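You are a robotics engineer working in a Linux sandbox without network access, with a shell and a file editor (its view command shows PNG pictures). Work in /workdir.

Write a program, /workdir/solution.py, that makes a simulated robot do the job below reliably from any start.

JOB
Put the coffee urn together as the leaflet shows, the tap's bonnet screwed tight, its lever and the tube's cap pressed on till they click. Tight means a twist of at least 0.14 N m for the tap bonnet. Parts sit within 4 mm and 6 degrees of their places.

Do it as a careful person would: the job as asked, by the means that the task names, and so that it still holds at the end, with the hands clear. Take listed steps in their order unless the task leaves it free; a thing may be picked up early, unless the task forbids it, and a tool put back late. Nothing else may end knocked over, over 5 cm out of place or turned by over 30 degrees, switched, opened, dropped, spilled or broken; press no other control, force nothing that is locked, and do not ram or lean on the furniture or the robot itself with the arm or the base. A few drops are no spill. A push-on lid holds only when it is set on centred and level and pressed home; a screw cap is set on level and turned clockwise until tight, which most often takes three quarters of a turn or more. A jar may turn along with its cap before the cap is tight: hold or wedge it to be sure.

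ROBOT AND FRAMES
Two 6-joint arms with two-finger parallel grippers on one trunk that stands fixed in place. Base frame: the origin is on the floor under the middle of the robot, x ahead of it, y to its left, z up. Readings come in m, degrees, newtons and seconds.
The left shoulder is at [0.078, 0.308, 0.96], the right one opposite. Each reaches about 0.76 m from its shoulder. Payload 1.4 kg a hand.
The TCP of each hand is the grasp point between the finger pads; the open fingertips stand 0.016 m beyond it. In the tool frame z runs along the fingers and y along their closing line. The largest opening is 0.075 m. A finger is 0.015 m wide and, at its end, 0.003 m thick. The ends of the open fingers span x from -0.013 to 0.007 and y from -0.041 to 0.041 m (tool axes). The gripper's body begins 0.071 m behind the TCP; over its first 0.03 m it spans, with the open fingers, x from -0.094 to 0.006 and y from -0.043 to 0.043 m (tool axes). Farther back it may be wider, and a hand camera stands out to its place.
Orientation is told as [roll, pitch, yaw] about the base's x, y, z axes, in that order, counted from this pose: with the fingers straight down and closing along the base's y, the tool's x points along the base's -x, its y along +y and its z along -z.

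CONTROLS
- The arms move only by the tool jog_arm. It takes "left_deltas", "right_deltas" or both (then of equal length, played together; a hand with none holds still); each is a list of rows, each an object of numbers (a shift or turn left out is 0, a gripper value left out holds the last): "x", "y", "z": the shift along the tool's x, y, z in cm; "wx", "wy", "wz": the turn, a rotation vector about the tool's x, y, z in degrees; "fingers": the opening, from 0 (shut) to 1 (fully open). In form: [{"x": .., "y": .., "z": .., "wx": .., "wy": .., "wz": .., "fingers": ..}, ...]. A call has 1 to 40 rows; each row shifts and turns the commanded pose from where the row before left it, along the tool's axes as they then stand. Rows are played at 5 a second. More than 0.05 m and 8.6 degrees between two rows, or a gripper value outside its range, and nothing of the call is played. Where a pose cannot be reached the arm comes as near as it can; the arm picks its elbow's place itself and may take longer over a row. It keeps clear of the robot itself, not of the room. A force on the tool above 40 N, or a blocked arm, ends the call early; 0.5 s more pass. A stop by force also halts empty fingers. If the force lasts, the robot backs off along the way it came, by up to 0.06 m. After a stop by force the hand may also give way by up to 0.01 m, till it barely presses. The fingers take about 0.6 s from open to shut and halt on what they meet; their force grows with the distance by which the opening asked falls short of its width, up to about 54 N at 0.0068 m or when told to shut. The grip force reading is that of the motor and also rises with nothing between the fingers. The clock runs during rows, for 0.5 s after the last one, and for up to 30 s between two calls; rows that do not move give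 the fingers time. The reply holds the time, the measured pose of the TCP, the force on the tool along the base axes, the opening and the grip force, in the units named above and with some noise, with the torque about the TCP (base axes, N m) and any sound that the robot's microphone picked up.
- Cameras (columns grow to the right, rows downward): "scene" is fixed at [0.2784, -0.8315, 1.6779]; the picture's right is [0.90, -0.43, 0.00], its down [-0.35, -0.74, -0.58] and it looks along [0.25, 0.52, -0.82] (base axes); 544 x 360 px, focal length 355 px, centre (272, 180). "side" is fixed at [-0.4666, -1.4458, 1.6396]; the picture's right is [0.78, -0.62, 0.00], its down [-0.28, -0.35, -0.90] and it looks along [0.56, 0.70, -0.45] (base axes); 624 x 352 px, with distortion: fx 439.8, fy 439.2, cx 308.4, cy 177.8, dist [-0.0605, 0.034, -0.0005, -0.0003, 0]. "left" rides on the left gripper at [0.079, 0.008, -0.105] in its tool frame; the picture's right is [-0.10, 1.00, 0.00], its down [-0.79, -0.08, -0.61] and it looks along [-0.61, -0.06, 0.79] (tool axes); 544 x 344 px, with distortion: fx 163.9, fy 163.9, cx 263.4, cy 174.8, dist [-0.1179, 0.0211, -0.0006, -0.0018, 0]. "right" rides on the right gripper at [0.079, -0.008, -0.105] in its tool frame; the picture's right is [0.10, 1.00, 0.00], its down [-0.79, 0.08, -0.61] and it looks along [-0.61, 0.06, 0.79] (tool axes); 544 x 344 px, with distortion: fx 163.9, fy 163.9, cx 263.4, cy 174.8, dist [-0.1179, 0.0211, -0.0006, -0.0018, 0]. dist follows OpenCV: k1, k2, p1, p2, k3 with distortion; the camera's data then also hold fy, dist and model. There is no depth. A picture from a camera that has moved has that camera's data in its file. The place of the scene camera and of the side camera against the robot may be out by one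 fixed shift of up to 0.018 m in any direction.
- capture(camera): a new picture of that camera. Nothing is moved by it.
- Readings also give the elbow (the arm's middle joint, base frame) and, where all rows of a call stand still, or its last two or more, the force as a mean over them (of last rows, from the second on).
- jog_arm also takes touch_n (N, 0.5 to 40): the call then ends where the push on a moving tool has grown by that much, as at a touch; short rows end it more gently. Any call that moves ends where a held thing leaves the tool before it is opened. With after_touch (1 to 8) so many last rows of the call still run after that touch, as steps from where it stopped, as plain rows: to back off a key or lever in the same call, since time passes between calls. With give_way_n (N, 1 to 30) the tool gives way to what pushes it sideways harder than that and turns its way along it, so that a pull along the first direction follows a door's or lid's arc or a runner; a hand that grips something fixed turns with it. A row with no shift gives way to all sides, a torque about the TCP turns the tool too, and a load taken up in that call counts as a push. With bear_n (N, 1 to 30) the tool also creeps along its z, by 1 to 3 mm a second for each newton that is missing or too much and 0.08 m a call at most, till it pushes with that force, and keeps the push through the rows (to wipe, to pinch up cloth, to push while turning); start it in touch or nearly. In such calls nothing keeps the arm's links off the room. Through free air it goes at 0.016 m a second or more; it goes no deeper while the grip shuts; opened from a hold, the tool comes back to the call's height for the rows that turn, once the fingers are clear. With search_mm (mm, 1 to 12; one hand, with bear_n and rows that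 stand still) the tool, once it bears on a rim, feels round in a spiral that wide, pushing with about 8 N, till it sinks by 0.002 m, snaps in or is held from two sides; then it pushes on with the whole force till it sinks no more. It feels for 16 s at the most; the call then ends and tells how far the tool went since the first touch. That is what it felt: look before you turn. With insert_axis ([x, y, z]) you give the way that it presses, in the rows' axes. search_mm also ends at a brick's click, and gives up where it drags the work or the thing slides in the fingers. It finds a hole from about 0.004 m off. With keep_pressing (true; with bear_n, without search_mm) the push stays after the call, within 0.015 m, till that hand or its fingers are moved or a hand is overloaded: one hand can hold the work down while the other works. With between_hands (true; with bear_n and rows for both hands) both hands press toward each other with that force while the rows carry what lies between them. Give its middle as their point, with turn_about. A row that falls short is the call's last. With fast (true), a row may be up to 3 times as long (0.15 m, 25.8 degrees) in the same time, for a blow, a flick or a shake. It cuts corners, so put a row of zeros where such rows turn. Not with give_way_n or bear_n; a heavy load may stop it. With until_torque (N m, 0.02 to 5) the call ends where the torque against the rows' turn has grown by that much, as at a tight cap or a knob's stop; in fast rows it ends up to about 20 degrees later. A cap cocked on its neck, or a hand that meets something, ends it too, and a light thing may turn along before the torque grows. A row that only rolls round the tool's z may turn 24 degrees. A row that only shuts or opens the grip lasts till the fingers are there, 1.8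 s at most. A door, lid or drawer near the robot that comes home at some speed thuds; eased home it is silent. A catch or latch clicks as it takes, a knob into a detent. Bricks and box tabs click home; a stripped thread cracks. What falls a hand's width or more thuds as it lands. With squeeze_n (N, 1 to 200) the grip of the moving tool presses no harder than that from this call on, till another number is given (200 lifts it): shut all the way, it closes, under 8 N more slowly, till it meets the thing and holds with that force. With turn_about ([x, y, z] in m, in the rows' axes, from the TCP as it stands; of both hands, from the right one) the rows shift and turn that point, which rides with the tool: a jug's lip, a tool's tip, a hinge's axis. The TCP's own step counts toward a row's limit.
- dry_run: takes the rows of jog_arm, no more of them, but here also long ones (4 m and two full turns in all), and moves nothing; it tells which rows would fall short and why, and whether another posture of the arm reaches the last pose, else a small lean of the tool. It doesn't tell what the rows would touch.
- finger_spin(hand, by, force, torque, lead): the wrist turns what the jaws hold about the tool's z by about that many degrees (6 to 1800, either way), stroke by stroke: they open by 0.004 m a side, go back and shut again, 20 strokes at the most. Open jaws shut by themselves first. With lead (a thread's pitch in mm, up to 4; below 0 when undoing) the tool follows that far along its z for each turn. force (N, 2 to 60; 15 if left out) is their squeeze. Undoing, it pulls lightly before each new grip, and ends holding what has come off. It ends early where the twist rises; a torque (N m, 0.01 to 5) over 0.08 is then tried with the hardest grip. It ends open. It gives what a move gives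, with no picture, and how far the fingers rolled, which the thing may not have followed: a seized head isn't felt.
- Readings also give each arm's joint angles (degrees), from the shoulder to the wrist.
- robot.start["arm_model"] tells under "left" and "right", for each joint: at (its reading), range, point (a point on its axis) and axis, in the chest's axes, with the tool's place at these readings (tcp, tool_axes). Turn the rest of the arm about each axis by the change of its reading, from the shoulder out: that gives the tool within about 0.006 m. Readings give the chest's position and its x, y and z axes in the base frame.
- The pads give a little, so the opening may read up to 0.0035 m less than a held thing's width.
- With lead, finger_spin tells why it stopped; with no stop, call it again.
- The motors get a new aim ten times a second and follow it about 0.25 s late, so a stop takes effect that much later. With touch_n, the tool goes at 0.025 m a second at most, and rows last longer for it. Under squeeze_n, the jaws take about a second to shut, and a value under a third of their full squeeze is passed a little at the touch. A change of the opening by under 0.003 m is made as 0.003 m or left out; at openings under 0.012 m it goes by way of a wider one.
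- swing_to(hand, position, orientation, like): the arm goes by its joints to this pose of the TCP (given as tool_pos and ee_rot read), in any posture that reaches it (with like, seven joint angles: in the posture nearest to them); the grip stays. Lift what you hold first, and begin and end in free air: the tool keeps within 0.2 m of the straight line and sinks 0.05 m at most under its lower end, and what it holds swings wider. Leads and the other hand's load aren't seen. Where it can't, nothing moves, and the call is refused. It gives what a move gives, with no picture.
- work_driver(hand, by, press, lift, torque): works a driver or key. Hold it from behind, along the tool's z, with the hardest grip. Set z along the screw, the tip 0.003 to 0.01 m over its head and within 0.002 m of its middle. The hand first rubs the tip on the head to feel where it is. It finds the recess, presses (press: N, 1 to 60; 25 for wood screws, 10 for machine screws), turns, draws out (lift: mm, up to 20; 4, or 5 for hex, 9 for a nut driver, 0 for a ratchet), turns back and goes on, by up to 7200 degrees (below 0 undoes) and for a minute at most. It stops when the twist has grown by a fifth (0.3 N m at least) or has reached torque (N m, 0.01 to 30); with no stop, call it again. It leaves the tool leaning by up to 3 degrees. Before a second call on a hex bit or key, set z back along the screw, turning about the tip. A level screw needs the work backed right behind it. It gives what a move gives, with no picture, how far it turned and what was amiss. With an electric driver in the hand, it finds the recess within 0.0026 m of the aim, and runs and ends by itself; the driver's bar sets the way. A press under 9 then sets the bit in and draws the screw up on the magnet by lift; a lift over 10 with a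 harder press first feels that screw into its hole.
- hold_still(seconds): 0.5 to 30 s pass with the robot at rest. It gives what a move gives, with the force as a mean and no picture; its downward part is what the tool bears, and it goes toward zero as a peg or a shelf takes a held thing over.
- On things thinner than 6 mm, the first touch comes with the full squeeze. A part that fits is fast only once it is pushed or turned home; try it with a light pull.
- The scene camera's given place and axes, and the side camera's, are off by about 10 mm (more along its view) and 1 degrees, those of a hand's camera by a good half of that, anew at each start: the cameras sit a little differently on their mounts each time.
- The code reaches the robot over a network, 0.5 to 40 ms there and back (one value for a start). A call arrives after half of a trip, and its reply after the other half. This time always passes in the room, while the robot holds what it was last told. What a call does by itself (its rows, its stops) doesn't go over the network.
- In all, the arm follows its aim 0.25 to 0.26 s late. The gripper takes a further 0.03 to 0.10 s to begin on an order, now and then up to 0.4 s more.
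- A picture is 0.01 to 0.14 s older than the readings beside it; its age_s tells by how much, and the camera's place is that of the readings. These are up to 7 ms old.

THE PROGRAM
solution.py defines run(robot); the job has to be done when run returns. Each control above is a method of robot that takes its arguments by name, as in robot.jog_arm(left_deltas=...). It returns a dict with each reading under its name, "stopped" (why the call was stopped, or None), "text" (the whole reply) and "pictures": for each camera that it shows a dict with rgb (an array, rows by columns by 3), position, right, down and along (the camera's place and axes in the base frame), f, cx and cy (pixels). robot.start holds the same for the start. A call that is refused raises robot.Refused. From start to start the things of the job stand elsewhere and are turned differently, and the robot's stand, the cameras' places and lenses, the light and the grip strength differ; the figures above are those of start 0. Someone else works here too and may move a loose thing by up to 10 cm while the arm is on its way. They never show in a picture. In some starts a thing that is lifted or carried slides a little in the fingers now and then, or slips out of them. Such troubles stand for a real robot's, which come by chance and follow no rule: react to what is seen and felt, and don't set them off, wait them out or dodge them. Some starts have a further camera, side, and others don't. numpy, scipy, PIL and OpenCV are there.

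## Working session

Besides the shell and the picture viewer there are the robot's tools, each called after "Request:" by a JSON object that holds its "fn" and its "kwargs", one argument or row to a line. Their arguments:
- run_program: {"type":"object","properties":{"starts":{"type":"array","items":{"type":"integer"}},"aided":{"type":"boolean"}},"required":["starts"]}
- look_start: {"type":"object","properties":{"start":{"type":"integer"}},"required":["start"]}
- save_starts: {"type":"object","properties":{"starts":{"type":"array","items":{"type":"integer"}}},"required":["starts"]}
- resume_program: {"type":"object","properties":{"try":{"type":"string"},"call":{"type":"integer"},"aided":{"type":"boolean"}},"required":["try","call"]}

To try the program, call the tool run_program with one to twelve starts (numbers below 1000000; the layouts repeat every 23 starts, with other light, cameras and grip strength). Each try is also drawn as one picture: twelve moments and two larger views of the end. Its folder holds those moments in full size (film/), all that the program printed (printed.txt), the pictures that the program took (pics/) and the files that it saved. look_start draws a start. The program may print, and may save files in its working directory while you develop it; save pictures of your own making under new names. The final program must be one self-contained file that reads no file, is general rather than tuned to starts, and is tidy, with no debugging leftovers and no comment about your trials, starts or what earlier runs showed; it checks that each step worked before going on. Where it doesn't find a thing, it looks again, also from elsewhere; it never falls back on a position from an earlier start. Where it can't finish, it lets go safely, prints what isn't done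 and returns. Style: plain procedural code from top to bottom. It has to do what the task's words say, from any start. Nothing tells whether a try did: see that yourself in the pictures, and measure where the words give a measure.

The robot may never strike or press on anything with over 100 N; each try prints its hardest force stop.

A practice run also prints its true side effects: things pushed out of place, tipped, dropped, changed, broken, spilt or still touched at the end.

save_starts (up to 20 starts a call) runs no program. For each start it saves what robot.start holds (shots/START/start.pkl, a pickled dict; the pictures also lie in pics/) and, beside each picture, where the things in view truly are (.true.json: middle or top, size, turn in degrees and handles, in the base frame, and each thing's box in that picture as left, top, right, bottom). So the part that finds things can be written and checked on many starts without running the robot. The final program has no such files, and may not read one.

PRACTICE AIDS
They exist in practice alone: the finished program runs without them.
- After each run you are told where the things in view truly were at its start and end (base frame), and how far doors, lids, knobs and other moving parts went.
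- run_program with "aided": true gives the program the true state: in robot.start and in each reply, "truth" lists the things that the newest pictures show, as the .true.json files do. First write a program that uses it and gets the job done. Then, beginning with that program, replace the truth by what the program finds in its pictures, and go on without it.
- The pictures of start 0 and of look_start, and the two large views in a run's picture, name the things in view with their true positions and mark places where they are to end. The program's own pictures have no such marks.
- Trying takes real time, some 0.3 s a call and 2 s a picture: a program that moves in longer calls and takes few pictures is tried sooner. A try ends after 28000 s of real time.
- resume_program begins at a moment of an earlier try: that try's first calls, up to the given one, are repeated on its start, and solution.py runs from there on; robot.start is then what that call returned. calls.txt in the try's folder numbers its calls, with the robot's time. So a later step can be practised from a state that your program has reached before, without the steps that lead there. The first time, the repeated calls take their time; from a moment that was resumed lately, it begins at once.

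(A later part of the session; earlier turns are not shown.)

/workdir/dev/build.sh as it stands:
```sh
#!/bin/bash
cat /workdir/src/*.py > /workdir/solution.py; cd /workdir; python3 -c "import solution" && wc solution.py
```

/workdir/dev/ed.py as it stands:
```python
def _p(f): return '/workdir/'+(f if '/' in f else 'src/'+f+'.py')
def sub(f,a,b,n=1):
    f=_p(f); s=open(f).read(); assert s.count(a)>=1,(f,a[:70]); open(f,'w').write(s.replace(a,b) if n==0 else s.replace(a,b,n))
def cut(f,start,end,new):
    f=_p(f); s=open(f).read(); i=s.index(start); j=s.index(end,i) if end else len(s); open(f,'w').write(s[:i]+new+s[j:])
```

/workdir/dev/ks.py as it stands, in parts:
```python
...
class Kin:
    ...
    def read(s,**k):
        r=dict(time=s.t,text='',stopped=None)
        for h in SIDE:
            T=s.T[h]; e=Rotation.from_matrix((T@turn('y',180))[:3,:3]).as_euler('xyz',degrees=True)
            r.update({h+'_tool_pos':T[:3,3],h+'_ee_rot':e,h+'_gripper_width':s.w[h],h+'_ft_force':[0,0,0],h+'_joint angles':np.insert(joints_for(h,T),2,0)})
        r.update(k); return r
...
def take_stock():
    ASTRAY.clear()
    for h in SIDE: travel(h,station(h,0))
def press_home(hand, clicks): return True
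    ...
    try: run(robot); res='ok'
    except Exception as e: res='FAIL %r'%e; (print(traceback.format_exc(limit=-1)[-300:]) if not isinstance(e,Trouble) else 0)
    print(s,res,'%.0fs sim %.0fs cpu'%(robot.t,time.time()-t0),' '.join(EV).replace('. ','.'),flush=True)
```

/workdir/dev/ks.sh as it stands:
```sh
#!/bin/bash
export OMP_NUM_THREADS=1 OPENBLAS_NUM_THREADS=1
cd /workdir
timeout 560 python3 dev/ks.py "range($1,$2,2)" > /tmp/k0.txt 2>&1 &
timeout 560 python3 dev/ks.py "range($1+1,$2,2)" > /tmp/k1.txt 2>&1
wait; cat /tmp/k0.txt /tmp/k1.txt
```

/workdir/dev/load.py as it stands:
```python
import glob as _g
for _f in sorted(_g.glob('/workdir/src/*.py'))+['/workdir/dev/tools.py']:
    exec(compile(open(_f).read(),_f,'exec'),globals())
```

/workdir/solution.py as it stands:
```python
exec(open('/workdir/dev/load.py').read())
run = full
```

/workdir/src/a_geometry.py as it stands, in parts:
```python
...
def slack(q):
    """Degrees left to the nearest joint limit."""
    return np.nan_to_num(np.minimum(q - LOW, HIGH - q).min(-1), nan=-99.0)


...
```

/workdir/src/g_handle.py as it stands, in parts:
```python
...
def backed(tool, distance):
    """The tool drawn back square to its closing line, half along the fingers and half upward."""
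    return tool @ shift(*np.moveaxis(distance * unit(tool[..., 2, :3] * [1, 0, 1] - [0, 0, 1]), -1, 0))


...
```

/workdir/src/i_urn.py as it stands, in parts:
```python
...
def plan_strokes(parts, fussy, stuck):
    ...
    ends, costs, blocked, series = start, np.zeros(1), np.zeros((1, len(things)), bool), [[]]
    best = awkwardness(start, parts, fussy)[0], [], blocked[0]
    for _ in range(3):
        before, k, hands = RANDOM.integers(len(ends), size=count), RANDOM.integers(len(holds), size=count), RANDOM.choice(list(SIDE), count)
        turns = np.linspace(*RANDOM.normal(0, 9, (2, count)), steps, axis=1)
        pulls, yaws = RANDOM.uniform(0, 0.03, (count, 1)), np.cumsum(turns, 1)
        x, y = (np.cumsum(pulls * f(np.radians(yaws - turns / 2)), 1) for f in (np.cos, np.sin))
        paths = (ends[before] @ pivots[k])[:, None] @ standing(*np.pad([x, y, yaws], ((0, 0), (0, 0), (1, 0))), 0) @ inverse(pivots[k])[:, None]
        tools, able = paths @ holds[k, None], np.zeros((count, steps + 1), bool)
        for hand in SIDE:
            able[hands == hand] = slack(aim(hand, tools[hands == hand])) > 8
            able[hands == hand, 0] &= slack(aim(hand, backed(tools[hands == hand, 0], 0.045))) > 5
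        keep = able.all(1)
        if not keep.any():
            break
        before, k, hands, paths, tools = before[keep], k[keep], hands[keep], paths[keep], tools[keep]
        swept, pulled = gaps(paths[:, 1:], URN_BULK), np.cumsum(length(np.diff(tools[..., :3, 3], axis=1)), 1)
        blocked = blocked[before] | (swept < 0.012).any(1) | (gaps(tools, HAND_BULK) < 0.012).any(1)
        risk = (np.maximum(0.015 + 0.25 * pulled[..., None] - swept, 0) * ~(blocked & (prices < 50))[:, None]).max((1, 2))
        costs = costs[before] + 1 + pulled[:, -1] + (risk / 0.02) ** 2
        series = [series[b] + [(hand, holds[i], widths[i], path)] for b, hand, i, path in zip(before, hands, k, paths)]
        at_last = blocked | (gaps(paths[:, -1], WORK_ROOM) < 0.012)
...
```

```bash
cd /workdir && cat src/d_vision.py src/d_vision2.py
```

```text
# ---------------------------------------------------------------- edges in pictures

def project(picture, points):
    """Pixels of points given in the camera's axes; far outside the picture for what it cannot see."""
    depth = np.maximum(points[..., 2], 1e-3)
    x, y = points[..., 0] / depth, points[..., 1] / depth
    k1, k2, p1, p2, k3 = map(float, picture.get("dist", np.zeros(5)))
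    r = np.minimum(x * x + y * y, 9)
    scale = 1 + r * (k1 + r * (k2 + r * k3))
    u = (x * scale + 2 * p1 * x * y + p2 * (r + 2 * x * x)) * picture["f"] + (picture["cx"] - 0.5)
    v = (y * scale + 2 * p2 * x * y + p1 * (r + 2 * y * y)) * picture.get("fy", picture["f"]) + (picture["cy"] - 0.5)
    return np.clip(np.stack([u, v], -1), -9000, 9000)


def colours(image, pixels):
    flat = pixels.reshape(-1, 2).astype(np.float32)
    grid = np.resize(flat, (len(flat) // 1000 + 1, min(len(flat), 1000) or 1, 2))
    values = cv2.remap(image, grid, None, cv2.INTER_LINEAR)
    return values.reshape((-1,) + image.shape[2:])[:len(flat)].reshape(pixels.shape[:-1] + image.shape[2:])


def edge_samples(solids, spacing):
    """Points on the edges of solids. Each has a place, a direction and the normals of the two faces that meet there.
    A point on a round side has the axis as its place, and a radius: it goes round with the eye."""
    rows, (ex, ey, ez) = [], np.eye(3)

    def add(solid, cue, place, along, first, second, outward, rule, radius=0.0):
        place = np.atleast_2d(place)
        vectors = [np.broadcast_to(v, place.shape) @ solid["at"][:3, :3].T for v in (along, first, second, outward)]
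        rows.append([carry(solid["at"], place)] + vectors + [np.full(len(place), v) for v in (cue, rule, radius)])

    def spread(half):
        count = int(np.clip(2 * half / spacing, 2, 40))
        return ((np.arange(count) + 0.5) / count * 2 - 1)[:, None] * half

    def ring(r):
        around = np.linspace(0, 2 * np.pi, int(np.clip(2 * np.pi * r / spacing, 10, 90)), endpoint=False)[:, None]
        return np.cos(around) * ex + np.sin(around) * ey

    for solid in solids:
        hx, hy, hz, radius, bore = solid["size"]
        for kind, cue in solid["edges"].items():
            rule, end = {"lip": "always", "hole": "always", "collar": "facing"}.get(kind, "contour"), -ez if kind == "bottom" else ez
            if radius < 1 and kind == "sides":
                for side in (-1, 1):
                    add(solid, cue, spread(hz) * ez, ez, ex, ex, 0 * ez, "always", side * radius)
            elif radius < 1 and kind == "bead":
                for side in (-1, 1):
                    add(solid, cue, (radius - hz) * ring(radius), np.cross(ez, ring(radius)), ex, ex, 0 * ez, "always", side * hz)
            elif radius < 1 and kind == "band":
                for side in (-1, 1):
                    out = ring(2 * radius)
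                    add(solid, cue, radius * out + side * hz * ez, np.cross(ez, out), out, out, side * ez, "facing")
            elif radius < 1:
                r = bore if kind == "hole" else radius
                out = ring(r)
                add(solid, cue, r * out + hz * end, np.cross(ez, out), out, end, {"always": out, "facing": ez}.get(rule, out + end), rule)
            else:
                for out, along, a, b in ((ex, ey, hx, hy), (ey, -ex, hy, hx), (-ex, -ey, hx, hy), (-ey, ex, hy, hx)):
                    if kind == "sides":
                        add(solid, cue, a * out + b * along + spread(hz) * ez, ez, out, along, out + along, rule)
                    else:
                        add(solid, cue, a * out + spread(b) * along + hz * end, along, out, end, out + end * (rule == "contour"), rule)
    return dict(zip(("place", "along", "first", "second", "outward", "cue", "rule", "radius"), map(np.concatenate, zip(*rows))))


def finger_edges(width):
    """The inner and outer edges of the fingertips and their ends, in the tool's axes."""
    lines = [((-6, 0, 10), (-34, 0, -29), (-1, -1, 0), 12), ((5, 4, 13), (6, 7.9, -10), (1, 1, 0), 10), ((4.8, 0.8, 16), (4.8, 2.2, 16), (0, 0, 1), 3)]
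    rows = []
    for a, b, outward, count in lines:
        for side in (-1, 1):
            place = (np.linspace(a, b, count) + [0, 500 * width, 0]) * [1, side, 1] / 1000
            along, out = np.tile(unit(place[-1] - place[0]), (count, 1)), np.tile(np.multiply(outward, [1.0, side, 1]), (count, 1))
            rows.append([place, along, out, out, out] + [np.full(count, v) for v in (DARK, "always", 0.0)])
    return dict(zip(("place", "along", "first", "second", "outward", "cue", "rule", "radius"), map(np.concatenate, zip(*rows))))


def outline(samples, poses):
    """The edge points of a thing at these poses in the camera's axes: their places in the thing's axes, the outward
    direction square to the edge and the line of sight, and whether the edge shows."""
    sight = inverse(poses)[..., None, :3, 3].astype(np.float32) - samples["place"].astype(np.float32)
    along, radius = samples["along"].astype(np.float32), samples["radius"][:, None].astype(np.float32)
    toward = sight - (sight * along).sum(-1, keepdims=True) * along
    cosine = np.minimum(np.abs(radius) / (length(toward)[..., None] + 1e-9), 1)
    toward = unit(toward)
    square = np.cross(along, toward)
    out = cosine * toward + np.sign(radius) * np.sqrt(1 - cosine ** 2) * square
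    first, second = (sight * samples["first"]).sum(-1) > 0, (sight * samples["second"]).sum(-1) > 0
    shows = np.where(samples["rule"] == "contour", first != second, (samples["rule"] == "always") | first)
    outward = square * np.sign((square * (out + samples["outward"].astype(np.float32))).sum(-1, keepdims=True))
    return samples["place"].astype(np.float32) + np.abs(radius) * out, outward, shows


def contrast(step, level, cue):
    """How well a step in colour across an edge agrees with the cue."""
    agrees = (step * CUES[cue]).sum(-1)
    return np.where(cue == STEEL, np.maximum(agrees, length(step) / 2.5), agrees) / (level + 30)


def edge_scores(picture, samples, poses, reach):
    """For each pose and edge point, -0.5 to 1 for how well an edge within reach (pixels) agrees; whether it is in the
    clear part of the picture; and whether it faces the camera."""
    places, outward, faces = outline(samples, poses)
    poses = poses.astype(np.float32)
    points = carry(poses, places)
    across = outward @ np.swapaxes(poses[..., :3, :3], -1, -2) * (length(points)[..., None] * np.float32(reach / picture["f"]))
    pixels = project(picture, points - across), project(picture, points + across)
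    inner, outer = (colours(picture["soft" if np.mean(reach) > 2 else "fine"], p) for p in pixels)
    shows = faces & (colours(picture["clear"], pixels[0]) > 250) & (colours(picture["clear"], pixels[1]) > 250)
    return np.clip(contrast(outer - inner, (inner + outer).mean(-1) / 2, samples["cue"]) / 0.22, -0.5, 1), shows, faces


def hidden(solids, eye, points):
    """Which points lie behind one of the solids, seen from the eye."""
    back, size = solids
    start = carry(back, eye[None])
    way = carry(back, points) - start
    way = np.where(np.abs(way) < 1e-9, 1e-9, way)
    a, b = (-size[:, None, :3] - start) / way, (size[:, None, :3] - start) / way
    near, far = np.maximum(np.minimum(a, b).max(-1), 0), np.minimum(np.maximum(a, b).min(-1), 1 - 0.003 / length(way))
    square, middle = (way[..., :2] ** 2).sum(-1), -(way[..., :2] * start[..., :2]).sum(-1)
    middle /= square
    miss = (start[..., :2] ** 2).sum(-1) - square * middle ** 2
    outer, inner = (np.sqrt(np.maximum(np.maximum(size[:, k, None], 0) ** 2 - miss, 0) / square) for k in (3, 4))
    near, far = np.maximum(near, middle - outer), np.minimum(far, middle + outer)
    return ((near < far) & ((near < middle - inner) | (far > middle + inner))).any(0)


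def unhidden(picture, name, samples, pose):
    """Which edge points no thing or arm hides, for a pose of the thing in the camera's axes.
    A black part does not show in front of the urn's black base either."""
    if name in SIDE:
        return np.ones(len(samples["cue"]), bool)
    places, outward, _ = outline(samples, pose)
    camera = pose_of(picture["camera"])
    eye, points = camera[:3, 3], carry(camera @ pose, places + 0.0005 * outward)
    others = {other: pose_of(other) for other in SHAPES if sure(other) and other != name}
    arms = [solid for hand in SIDE if ON[picture["camera"]] != hand for solid in arm_solids(hand, angles(hand))]
    lost = hidden(solids_of({**others, name: camera @ pose}, arms), eye, points)
    if name in (BONNET, CAP) and ON[name] is None and sure(URN):
        lost |= hidden(solids_of({}, placed(URN_BASE, pose_of(URN))), eye, eye + 3 * (points - eye))
    return ~lost


def blank(picture, clear, corners, grow):
    """Blank out what lies between these points, given in the camera's axes."""
    points = np.concatenate([np.linspace(a, corners, 4).reshape(-1, 3) for a in corners[::len(corners) // 12 + 1]] + [corners])
    points = points[points[:, 2] > 0.3 * length(points)]
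    if len(points):
        hull = cv2.convexHull(np.round(project(picture, points)).astype(np.int32))
        cv2.fillConvexPoly(clear, hull, 0)
        cv2.polylines(clear, [hull], True, 0, 2 * grow)


def mask_the_hand(picture):
    """Blank out the picture's border and the camera's own gripper."""
    picture["clear"] = np.pad(np.full(np.subtract(picture["rgb"].shape[:2], 6), 255, np.uint8), 3)
    if ON[picture["camera"]] in SIDE:
        finger = np.array([(5, 0, 16), (-4, 0, 16), (5, 3, 16), (6, 16, -32), (6, 24, -50), (6, 24, -76), (-62, 0, -58), (6, 0, -70)])
        finger = finger + [0, 500 * picture["width"], 0]
        body = [(x, y, z) for x in (-94, 6) for y in (-46, 46) for z in (-60, -105)] + [(-15, y, -135) for y in (-30, 30)]
        for corners in (finger, finger * [1, -1, 1], np.array(body)):
            blank(picture, picture["clear"], carry(inverse(POSE[picture["camera"]]), corners / 1000), 2)


def prepare(camera, picture):
    """A picture, with all that is needed to read it now or later."""
    image = picture["rgb"].astype(np.float32)
    picture = dict(picture, camera=f"{camera} camera", angles={hand: angles(hand) for hand in SIDE}, width=opening(camera) if camera in SIDE else 0,
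                   fine=cv2.GaussianBlur(image, (0, 0), 0.6), soft=cv2.GaussianBlur(image, (0, 0), 1.4))
    mask_the_hand(picture)
    return picture


def photograph(camera):
    return prepare(camera, call("capture", camera=camera)["pictures"][camera])


def motion_in_picture(picture, pose, places):
    """The pixels of points on a thing, and how they move with small shifts and turns of the thing."""
    pixels = project(picture, carry(pose @ nudge(np.r_[np.zeros((1, 6)), 1e-5 * np.eye(6)]), places.astype(float)))
    return pixels[0], np.moveaxis(pixels[1:] - pixels[0], 0, -1) / 1e-5


def nearest_edges(picture, pixels, normals, cue, reach):
    """How far along each normal the edge lies (pixels), and its strength."""
    steps = np.arange(-reach - 1.5, reach + 1.6, 0.5)
    line = pixels[:, None] + steps[:, None] * normals[:, None]
    profile = sum(colours(picture["fine"], line + k * normals[:, None, ::-1] * [-1, 1]) for k in (-0.8, 0, 0.8)) / 3
    strength = contrast(profile[:, 2:] - profile[:, :-2], profile.mean((1, 2))[:, None], cue[:, None])
    peak = (strength[:, 1:-1] >= strength[:, 2:]) & (strength[:, 1:-1] > strength[:, :-2])
    merit = peak * np.clip(strength[:, 1:-1], 0, 0.25) ** 0.7 * np.exp(-0.5 * (steps[2:-2] / (0.8 * reach)) ** 2)
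    best = merit.argmax(1)
    before, at, after = (strength[np.arange(len(best)), best + k] for k in range(3))
    found = merit.max(1) > 0
    return found * (steps[2:-2][best] + 0.25 * (before - after) / np.minimum(before - 2 * at + after, -1e-9)), found * at


def fit(picture, name, expected, covariance, solids=None):
    """Fit the edges of a thing (or of a hand's fingers) to a picture, near its expected pose in the camera's axes.
    Gives the measured pose, its weight, the share of the edge points that agree and their number; None if too little shows."""
    if name in SIDE:
        samples = finger_edges(picture["width"])
        picture = dict(picture, clear=np.full_like(picture["clear"], 255))
    else:
        solids = solids or SHAPES[name]
        gap = min(length(carry(expected, np.array([s["at"][:3, 3] for s in solids]))))
        samples = edge_samples(solids, 2.5 * max(gap, 0.1) / picture["f"])
    prior = np.linalg.inv(covariance + doubt(0.01, 0.01, 0.001, 0.001))

    def showing(pose):
        keep = edge_scores(picture, samples, pose, 1)[1]
        keep = keep & unhidden(picture, name, samples, pose) if keep.any() else keep
        return {key: value[keep] for key, value in samples.items()}

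    best, cloud, part = np.zeros(6), covariance, showing(expected)
    for round_ in range(6):
        if len(part["cue"]) < 8:
            return None
        motion = motion_in_picture(picture, expected @ nudge(best), outline(part, expected)[0])[1]
        spread = np.sqrt(np.einsum("nij,jk,nik->n", motion, cloud, motion).mean())
        if spread < 1.0:
            break
        few = {key: value[::len(value) // 70 + 1] for key, value in part.items()}
        guesses = np.r_[[best], RANDOM.multivariate_normal(best, cloud * 1.5, int(np.clip(200 * spread, 300, 2500)), check_valid="ignore")]
        scores, shows, _ = edge_scores(picture, few, expected @ nudge(guesses), np.clip(spread / 2.5, 1.3, 4))
        order = np.argsort(-(scores * shows).mean(1) + 0.006 * np.einsum("ki,ij,kj->k", guesses, prior, guesses))
        elite = guesses[order[:15]]
        best, cloud = elite[0], 0.35 * (elite - elite[0]).T @ (elite - elite[0]) / 15 + 0.06 * cloud
        part = showing(expected @ nudge(best)) if round_ < 2 else part

    for reach in (3.5, 2.5, 2):
        pose = expected @ nudge(best)
        part = showing(pose)
        if len(part["cue"]) < 8:
            return None
        places, outward, _ = outline(part, pose)
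        pixels, motion = motion_in_picture(picture, pose, places)
        normals = unit(np.einsum("nij,nj->ni", motion[..., :3], part["along"]))[:, ::-1] * [-1, 1]
        normals *= np.sign(np.einsum("ni,nij,nj->n", normals, motion[..., :3], outward))[:, None]
        offset, strength = nearest_edges(picture, pixels, normals, part["cue"], reach)
        # The seventh unknown lets all edges lie a little too far out or in, as blur makes them.
        slope = np.c_[np.einsum("ni,nij->nj", normals, motion), np.ones(len(offset))]
        step, pull = np.zeros(7), np.diag([0.0] * 6 + [1 / 0.35 ** 2])
        for _ in range(4):
            weights = np.clip((strength - 0.025) / 0.08, 0, 1) / (1 + ((offset - slope @ step) / (reach / 3)) ** 2) / (0.25 + len(offset) / 100)
            normal = (slope.T * weights) @ slope + pull
            step = np.linalg.solve(normal + np.pad(prior, (0, 1)), (slope.T * weights) @ offset - np.r_[prior @ best, 0])
        best = apart(expected, pose @ nudge(step[:6]))
    weight = normal[:6, :6] - np.outer(normal[6, :6], normal[6, :6]) / normal[6, 6]
    loose = np.linalg.solve(normal + np.pad(prior, (0, 1)) * 1e-3, (slope.T * weights) @ (offset - slope @ step))
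    agree = (np.abs(offset - slope @ step) < 1.0) & (strength > 0.035)
    return dict(pose=expected @ nudge(best), ahead=loose[:6], weight=weight, share=agree.mean(), count=len(agree), surprise=best @ prior @ best)


# ---------------------------------------------------------------- finding and following the things

SEEN, ABSENT = 0.55, 0.33   # shares of a thing's edges that agree with a picture


def recall(picture):
    """Let the filter's arms stand as they did when the picture was taken."""
    for hand in SIDE:
        set_angles(hand, picture["angles"][hand])


def trial(picture, name, solids=None, move=0.0):
    """Fit a thing where the filter expects it; it may also have made a move of this covariance."""
    expected, matrix = relative(picture["camera"], name)
    return fit(picture, name, expected, matrix @ NOW["doubt"] @ matrix.T + move, solids)


def observe(picture, name, solids=None, moves=()):
    """Correct the filter by a thing in a picture. Gives the share of its edges that agree, and nan if it is out of sight.
    Each move is a covariance and the merit below which it is tried; the thing has made it if that fits much better."""
    def merit(fitted):
        return fitted["share"] - 0.012 * fitted["surprise"]

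    found, made = trial(picture, name, solids), None
    if found is None or name == URN and found["count"] < 60:
        return np.nan
    for move, below in moves:
        other = trial(picture, name, solids, move) if merit(found) < below else None
        if other and other["count"] > 0.7 * found["count"] and merit(other) > max(0.58, merit(found) + 0.08):
            found, made = other, move
    if found["share"] < SEEN or found["surprise"] > 25:
        return min(found["share"], 0.9 * SEEN)
    if made is not None:
        add_doubt(name, made)
    weight = np.linalg.solve(found["weight"] @ doubt(0.2, 0.2, 0.1, 0.1) + np.eye(6), found["weight"])
    correct(picture["camera"], name, found["pose"], weight, found["ahead"])
    return found["share"]


def unexplained(picture, but=()):
    """The picture with the arms and the known things blanked out."""
    clear, back = picture["clear"].copy(), inverse(pose_of(picture["camera"]))
    solids = [(pose_of(other), solid) for other in SHAPES if sure(other) and other not in but for solid in SHAPES[other]]
    solids += [(np.eye(4), solid) for hand in SIDE if ON[picture["camera"]] != hand for solid in arm_solids(hand, angles(hand))]
    for pose, solid in solids:
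        blank(picture, clear, carry(back @ pose, skin(solid)), 1)
    return dict(picture, clear=clear)


def likeness(picture, solids, poses, step):
    """For each pose in the room: the share of the edges that agree with the picture, and the share that is in view."""
    seen, result = (inverse(pose_of(picture["camera"])) @ poses).astype(np.float32), np.zeros((2, len(poses)))
    samples = edge_samples(solids, 0.006)
    middle = carry(seen, samples["place"].mean(0)[None])[:, 0]
    chosen = np.flatnonzero(colours(np.ones_like(picture["clear"]), project(picture, middle)) > 0)
    for count, share in ((14, 1.0), (70, 0.08)):
        few = {key: value[np.linspace(0, len(value) - 1, count).astype(int)] for key, value in samples.items()}
        chosen = chosen[np.argsort(-result[0, chosen])[:int(share * len(chosen)) + 300]]
        result[0] = 0
        for part in np.array_split(chosen, len(chosen) // 2000 + 1) if len(chosen) else ():
            reach = np.clip(0.7 * step * picture["f"] / length(middle[part]), 1.6, 5)[:, None, None]
            scores, shows, faces = edge_scores(picture, few, seen[part], reach)
            result[:, part] = np.array([(scores * shows).sum(1), shows.sum(1)]) / (faces.sum(1) + 1)
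    return result


def seek(name, pictures, solids, step, yaws, blur):
    """The few poses in reach at which the solids, standing upright, agree best with the pictures."""
    grid = np.stack(np.meshgrid(np.arange(-0.1, 1.0, step), np.arange(-1.05, 1.05, step), yaws, indexing="ij"), -1)
    near = np.min([length(grid[..., :2] - shoulder(hand)[:2]) for hand in SIDE], 0)
    free = (near > 0.15) & (near < (0.95 if name == LEAFLET else 0.85))
    poses = standing(*grid[free].T)
    agree, view, sharp = np.zeros((3,) + free.shape)
    for picture in pictures:
        recall(picture)
        maps = np.zeros((2,) + free.shape)
        maps[:, free] = likeness(unexplained(picture), solids, poses, step)
        size = 2 * int(round(blur / step)) + 1
        agree, view, sharp = agree + maximum_filter(maps[0], (size, size, 1)), view + maps[1], sharp + maps[0]
    merit = ((0.8 * agree + 0.2 * sharp) / (view + 1.5))[free]
    best, least = [], max(0.2, 0.7 * merit.max())
    while merit.max() > least and len(best) < 4:
        best.append(poses[merit.argmax()])
        merit[length(poses[:, :2, 3] - best[-1][:2, 3]) < 0.04] = 0
    return best
```

```bash
cd /workdir && dev/ks.sh 0 23 2>&1 | grep -v "put together" | cut -c1-150; LC_ALL=C dev/build.sh; cp solution.py /tmp/cand_055.py
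```

```text
0 ok 518s sim 13s cpu R:stem25 (down 0.48 -0.42) R:urn70 (tap 0.58 -0.12 176) R:urn30 (tap 0.53 -0.10 166) L:plun35 L:spri30 L:bonn35 ..........L:leve
2 ok 556s sim 13s cpu L:cap25 (down 0.54 0.26) L:urn60 (tap 0.58 0.05 -151) R:urn40 (tap 0.47 -0.01 -164) L:plun30 L:spri30 L:bonn25 .................
   OUT OF REACH left [ 41.7837   0.6945 114.4742  41.7304 143.9213 119.4435]
most recent call last):
  File "/workdir/dev/ks.py", line 22, in jog_arm
    if slack(joints_for(h,s.T[h]))<-1: print('   OUT OF REACH',h,joints_for(h,s.T[h])); raise RuntimeError
                                                                                        ^^^^^^^^^^^^^^^^^^
RuntimeError

4 FAIL RuntimeError() 72s sim 30s cpu R:cap20 (down 0.52 -0.20) R:urn62 (handle 0.61 0.13 22) L:urn57
6 ok 549s sim 11s cpu R:urn71 (handle 0.64 -0.12 116) L:urn40 (tap 0.57 -0.01 115) R:urn71 (handle 0.55 -0.01 105) L:plun30 L:spri30 L:bonn50 ........
8 ok 484s sim 7s cpu R:urn70 (handle 0.54 0.02 118) L:plun30 L:spri30 L:bonn40 ...............L:leve35 L:tube50 L:cap40 R:stem45 R:bask52 R:plat45 L:l
10 ok 549s sim 15s cpu R:cap5 (down 0.40 -0.40) R:urn70 (tap 0.62 -0.12 -164) R:urn30 (tap 0.53 -0.13 -173) R:urn30 (tap 0.50 -0.13 -180) L:plun30 L:s
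12 ok 543s sim 12s cpu R:stem80 (down 0.66 -0.38) R:urn60 (tap 0.65 0.08 -144) R:urn40 (tap 0.53 -0.01 -147) L:plun30 L:spri30 L:bonn30 .............L
14 ok 607s sim 17s cpu L:bonn15 (down 0.58 0.32) L:cap5 (down 0.46 0.14) R:stem30 (down 0.58 -0.44) L:urn75 (handle 0.65 0.18 -92) R:urn60 (tap 0.62 0
16 ok 478s sim 9s cpu R:urn20 (tap 0.56 -0.02 155) L:plun30 L:spri30 L:bonn35 ............L:leve35 R:tube52 R:cap30 R:stem50 R:bask52 R:plat45 L:lid55
18 ok 475s sim 9s cpu L:urn50 (tap 0.51 0.05 -177) L:plun35 L:spri30 L:bonn30 ..........L:leve52 R:tube52 R:cap45 R:stem45 R:bask50 L:plat40 L:lid45
20 ok 514s sim 10s cpu R:urn69 (handle 0.61 0.03 -122) R:urn40 (tap 0.54 -0.02 -142) L:plun30 L:spri30 R:bonn30 ...........L:leve52 R:tube57 R:cap35 R
22 ok 501s sim 8s cpu R:urn40 (tap 0.54 -0.06 173) L:plun35 L:spri30 R:bonn35 ..........L:leve52 R:tube50 R:cap30 R:stem35 R:bask45 R:plat40 L:lid50 (
1 ok 526s sim 8s cpu R:bonn15 (down 0.48 -0.18) R:urn45 (handle 0.53 0.01 75) L:plun35 L:spri35 L:bonn45 ....................L:leve50 L:tube50 L:cap40
3 ok 475s sim 9s cpu R:urn60 (tap 0.55 -0.02 -172) L:plun30 L:spri30 R:bonn30 ..........L:leve52 R:tube52 R:cap45 R:stem40 R:bask50 R:plat40 L:lid52
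5 ok 507s sim 7s cpu L:urn48 (handle 0.58 0.09 93) L:plun30 L:spri30 L:bonn30 .............L:leve35 L:tube50 L:cap30 L:stem40 L:bask52 R:plat25 (down 
7 ok 478s sim 8s cpu L:urn60 (tap 0.54 -0.01 -171) L:plun30 L:spri30 L:bonn35 ..........L:leve52 R:tube63 R:cap35 R:stem40 R:bask50 R:plat40 L:lid50
9 ok 500s sim 10s cpu R:urn40 (tap 0.63 0.05 -162) L:urn20 (tap 0.52 0.02 -161) L:plun30 L:spri30 R:bonn40 .........L:leve52 R:tube52 R:cap35 L:stem45
11 ok 494s sim 10s cpu R:bonn35 (down 0.52 -0.34) R:urn30 (tap 0.52 -0.07 164) L:plun35 L:spri35 R:bonn30 ...........L:leve52 R:tube50 R:cap30 R:stem3
13 ok 507s sim 7s cpu L:urn44 (handle 0.51 0.47 101) L:urn45 (handle 0.52 0.45 129) L:plun20 L:spri35 L:bonn30 .............L:leve10 L:tube40 L:cap30 
15 ok 585s sim 14s cpu R:bonn25 (down 0.50 -0.40) R:cap30 (down 0.56 -0.28) L:urn75 (handle 0.62 -0.05 47) L:urn71 (handle 0.60 -0.09 100) L:urn40 (ta
17 ok 552s sim 10s cpu R:cap15 (down 0.52 -0.24) L:urn80 (handle 0.60 -0.06 38) R:urn57 (handle 0.54 -0.06 86) L:plun30 L:spri30 L:bonn45 ............
19 ok 572s sim 19s cpu R:stem25 (down 0.50 -0.30) R:urn70 (handle 0.63 -0.05 86) R:urn70 (handle 0.56 -0.05 91) L:plun30 L:spri30 L:urn69 (handle 0.56
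21 ok 482s sim 8s cpu R:urn30 (tap 0.54 -0.07 168) L:plun30 L:spri30 L:bonn40 ..............L:leve45 R:tube50 R:cap45 R:stem35 R:bask45 R:plat35 L:lid
 1940 12931 95979 solution.py
```

```bash
cd /workdir && python3 - <<'E'
exec(open('/workdir/dev/ed.py').read())
sub('i_urn','''        tools, able = paths @ holds[k, None], np.zeros((count, steps + 1), bool)
        for hand in SIDE:
            able[hands == hand] = slack(aim(hand, tools[hands == hand])) > 8
            able[hands == hand, 0] &= slack(aim(hand, backed(tools[hands == hand, 0], 0.045))) > 5
        keep = able.all(1)
''','''        tools, keep = paths @ holds[k, None], np.zeros(count, bool)
        for hand in SIDE:
            own = tools[hands == hand]
            keep[hands == hand] = (slack(aim(hand, own)) > 8).all(1) & (slack(aim(hand, backed(own[:, [0, -1]], 0.045))) > 5).all(1)
''')
E
dev/ks.sh 0 46 2>&1 | grep -v "put together" | sed -E 's/ [LR]:plun.*//' | cut -c1-170
```

```text
0 ok 518s sim 13s cpu R:stem25 (down 0.48 -0.42) R:urn70 (tap 0.58 -0.12 176) R:urn30 (tap 0.53 -0.10 166)
2 ok 521s sim 13s cpu L:cap25 (down 0.54 0.26) L:urn30 (tap 0.56 0.09 -174) R:urn57 (handle 0.54 0.01 171)
4 ok 629s sim 14s cpu R:cap0 (down 0.50 -0.20) R:bask30 (down 0.60 -0.16) R:urn69 (handle 0.53 0.04 -25) L:urn75 (handle 0.50 0.08 17) R:urn69 (handle 0.55 0.06 47) L:urn
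6 ok 561s sim 13s cpu R:bonn20 (down 0.46 -0.36) R:urn45 (handle 0.61 -0.10 101) R:urn20 (handle 0.60 -0.13 128)
8 ok 493s sim 7s cpu L:urn69 (handle 0.54 0.01 121)
10 ok 526s sim 12s cpu R:cap5 (down 0.40 -0.40) R:urn60 (tap 0.63 -0.11 -170) R:urn30 (tap 0.51 -0.12 -176)
12 ok 539s sim 12s cpu R:stem80 (down 0.66 -0.38) R:urn50 (tap 0.64 0.09 -135) R:urn60 (tap 0.54 -0.01 -146)
14 ok 608s sim 16s cpu L:cap15 (down 0.58 0.34) L:bonn20 (down 0.58 0.42) R:stem30 (down 0.58 -0.44) L:urn62 (handle 0.65 0.16 -90) R:urn60 (tap 0.58 0.01 -128) R:urn70 (
16 ok 479s sim 7s cpu R:urn20 (tap 0.56 -0.02 159)
18 ok 481s sim 7s cpu R:urn60 (tap 0.51 0.05 -178)
20 ok 513s sim 9s cpu L:urn70 (handle 0.67 0.06 -154) L:urn40 (tap 0.53 -0.04 -146)
22 ok 505s sim 7s cpu L:urn40 (tap 0.53 -0.07 -179)
24 ok 512s sim 7s cpu R:bonn10 (down 0.48 -0.18) R:urn70 (handle 0.54 0.01 73)
26 ok 470s sim 8s cpu L:urn70 (tap 0.55 -0.03 -176)
28 ok 503s sim 7s cpu L:stem20 (down 0.44 0.42) L:urn71 (handle 0.49 0.08 90)
30 ok 482s sim 7s cpu L:urn50 (tap 0.55 -0.02 -173)
Setback: the left arm has no room where it is to go
32 FAIL Trouble('the left arm has no room where it is to go') 28s sim 2s cpu R:urn69
34 ok 497s sim 10s cpu R:bonn40 (down 0.48 -0.36) L:urn70 (tap 0.54 -0.05 169)
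36 ok 496s sim 6s cpu L:urn44 (handle 0.50 0.48 92) L:urn48 (handle 0.51 0.45 124)
38 ok 583s sim 13s cpu R:bonn30 (down 0.50 -0.40) R:cap35 (down 0.58 -0.24) L:urn80 (handle 0.62 -0.02 52) R:urn71 (handle 0.61 -0.08 124) L:urn60 (tap 0.55 -0.04 148)
40 ok 572s sim 17s cpu L:urn69 (handle 0.58 -0.09 45) R:cap25 (down 0.50 -0.28) L:urn70 (handle 0.50 -0.09 77)
42 ok 571s sim 9s cpu R:stem25 (down 0.50 -0.30) L:bonn10 (down 0.44 0.08) L:urn71 (handle 0.56 -0.05 95)
44 ok 482s sim 7s cpu L:urn60 (tap 0.54 -0.07 166)
1 ok 526s sim 8s cpu R:bonn15 (down 0.48 -0.18) R:urn45 (handle 0.53 0.01 75)
3 ok 475s sim 8s cpu R:urn60 (tap 0.55 -0.02 -172)
5 ok 507s sim 6s cpu L:urn48 (handle 0.58 0.09 93)
7 ok 478s sim 8s cpu L:urn60 (tap 0.54 -0.01 -171)
9 ok 523s sim 9s cpu R:urn62 (handle 0.58 0.09 -123) L:urn60 (tap 0.50 0.04 -143)
11 ok 494s sim 10s cpu R:bonn35 (down 0.52 -0.34) R:urn40 (tap 0.52 -0.08 165)
13 ok 511s sim 6s cpu L:urn44 (handle 0.52 0.48 101) L:urn48 (handle 0.52 0.45 129)
15 ok 569s sim 12s cpu R:bonn25 (down 0.50 -0.40) R:cap35 (down 0.56 -0.34) L:urn57 (handle 0.60 -0.05 59) L:urn44 (handle 0.53 -0.09 123)
17 ok 609s sim 13s cpu R:cap20 (down 0.52 -0.38) R:bask35 (down 0.64 -0.42) L:urn62 (handle 0.60 -0.06 44) R:urn44 (handle 0.54 -0.06 82)
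19 ok 607s sim 10s cpu R:stem25 (down 0.50 -0.30) L:bonn10 (down 0.44 0.08) L:urn71 (handle 0.56 -0.05 91)
21 ok 478s sim 7s cpu L:urn40 (tap 0.54 -0.07 163)
23 ok 523s sim 12s cpu R:stem25 (down 0.48 -0.42) L:urn60 (tap 0.60 -0.12 174) R:urn40 (tap 0.53 -0.10 161)
25 ok 536s sim 12s cpu R:cap15 (down 0.46 -0.16) R:urn40 (tap 0.58 0.05 -158) R:urn70 (tap 0.54 0.01 -149)
27 ok 641s sim 33s cpu R:cap20 (down 0.50 -0.24) R:stem40 (down 0.62 -0.18) R:bask40 (down 0.48 -0.12) R:urn62 (handle 0.55 0.08 -26) L:urn57 (handle 0.52 0.10 11) R:urn6
29 ok 541s sim 9s cpu R:urn71 (handle 0.64 -0.12 117) L:urn30 (tap 0.60 0.02 111) R:urn62 (handle 0.54 0.01 106)
31 ok 507s sim 6s cpu R:urn48 (handle 0.53 0.03 120)
33 ok 550s sim 13s cpu R:cap5 (down 0.42 -0.40) R:urn20 (tap 0.63 -0.11 -169) R:urn60 (tap 0.54 -0.13 -168) R:urn60 (tap 0.50 -0.12 175)
35 ok 557s sim 14s cpu L:stem25 (down 0.52 0.42) L:urn40 (tap 0.62 0.16 -156) R:urn80 (handle 0.63 0.07 -169) R:urn50 (tap 0.52 0.03 -157)
37 ok 602s sim 16s cpu L:bonn25 (down 0.62 0.32) L:cap5 (down 0.46 0.10) R:stem35 (down 0.58 -0.48) L:urn71 (handle 0.69 0.14 -102) R:urn70 (tap 0.61 -0.02 -130) R:urn50 
39 ok 481s sim 7s cpu R:urn50 (tap 0.56 -0.07 -166)
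41 ok 477s sim 7s cpu L:urn20 (tap 0.51 0.05 -178)
43 ok 506s sim 9s cpu L:urn48 (handle 0.60 0.03 -118) R:urn20 (tap 0.52 -0.04 -147)
45 ok 489s sim 7s cpu R:urn40 (tap 0.53 -0.07 177)
```

```bash
cd /workdir && sed -i 's/(print(traceback.format_exc(limit=-1)\[-300:\]) if not isinstance(e,Trouble) else 0)/print([(f.name,f.lineno) for f in traceback.extract_tb(e.__traceback__)][3:])/' dev/ks.py && OMP_NUM_THREADS=1 timeout 500 python3 dev/ks.py "range(0,33,2)" 2>&1 | tail -3 | cut -c1-600
```

```text
Setback: the left arm has no room where it is to go
[('report', 36), ('attempt', 148), ('next_step', 58), ('bring_urn_near', 116), ('haul', 44), ('haul', 99), ('take_stock', 33), ('travel', 178)]
32 FAIL Trouble('the left arm has no room where it is to go') 28s sim 2s cpu R:urn69
```

```bash
cd /workdir && sed -i 's/for h in SIDE: travel(h,station(h,0))/for h in SIDE: park(h,0)/' dev/ks.py && LC_ALL=C dev/build.sh && cp solution.py /tmp/cand_055.py && rm -rf /tmp/src_055 && cp -r src /tmp/src_055 && grep -n -i "truth\|open(\|pickle\|start [0-9]" solution.py | head
```

```text
 1939 12923 95935 solution.py
```

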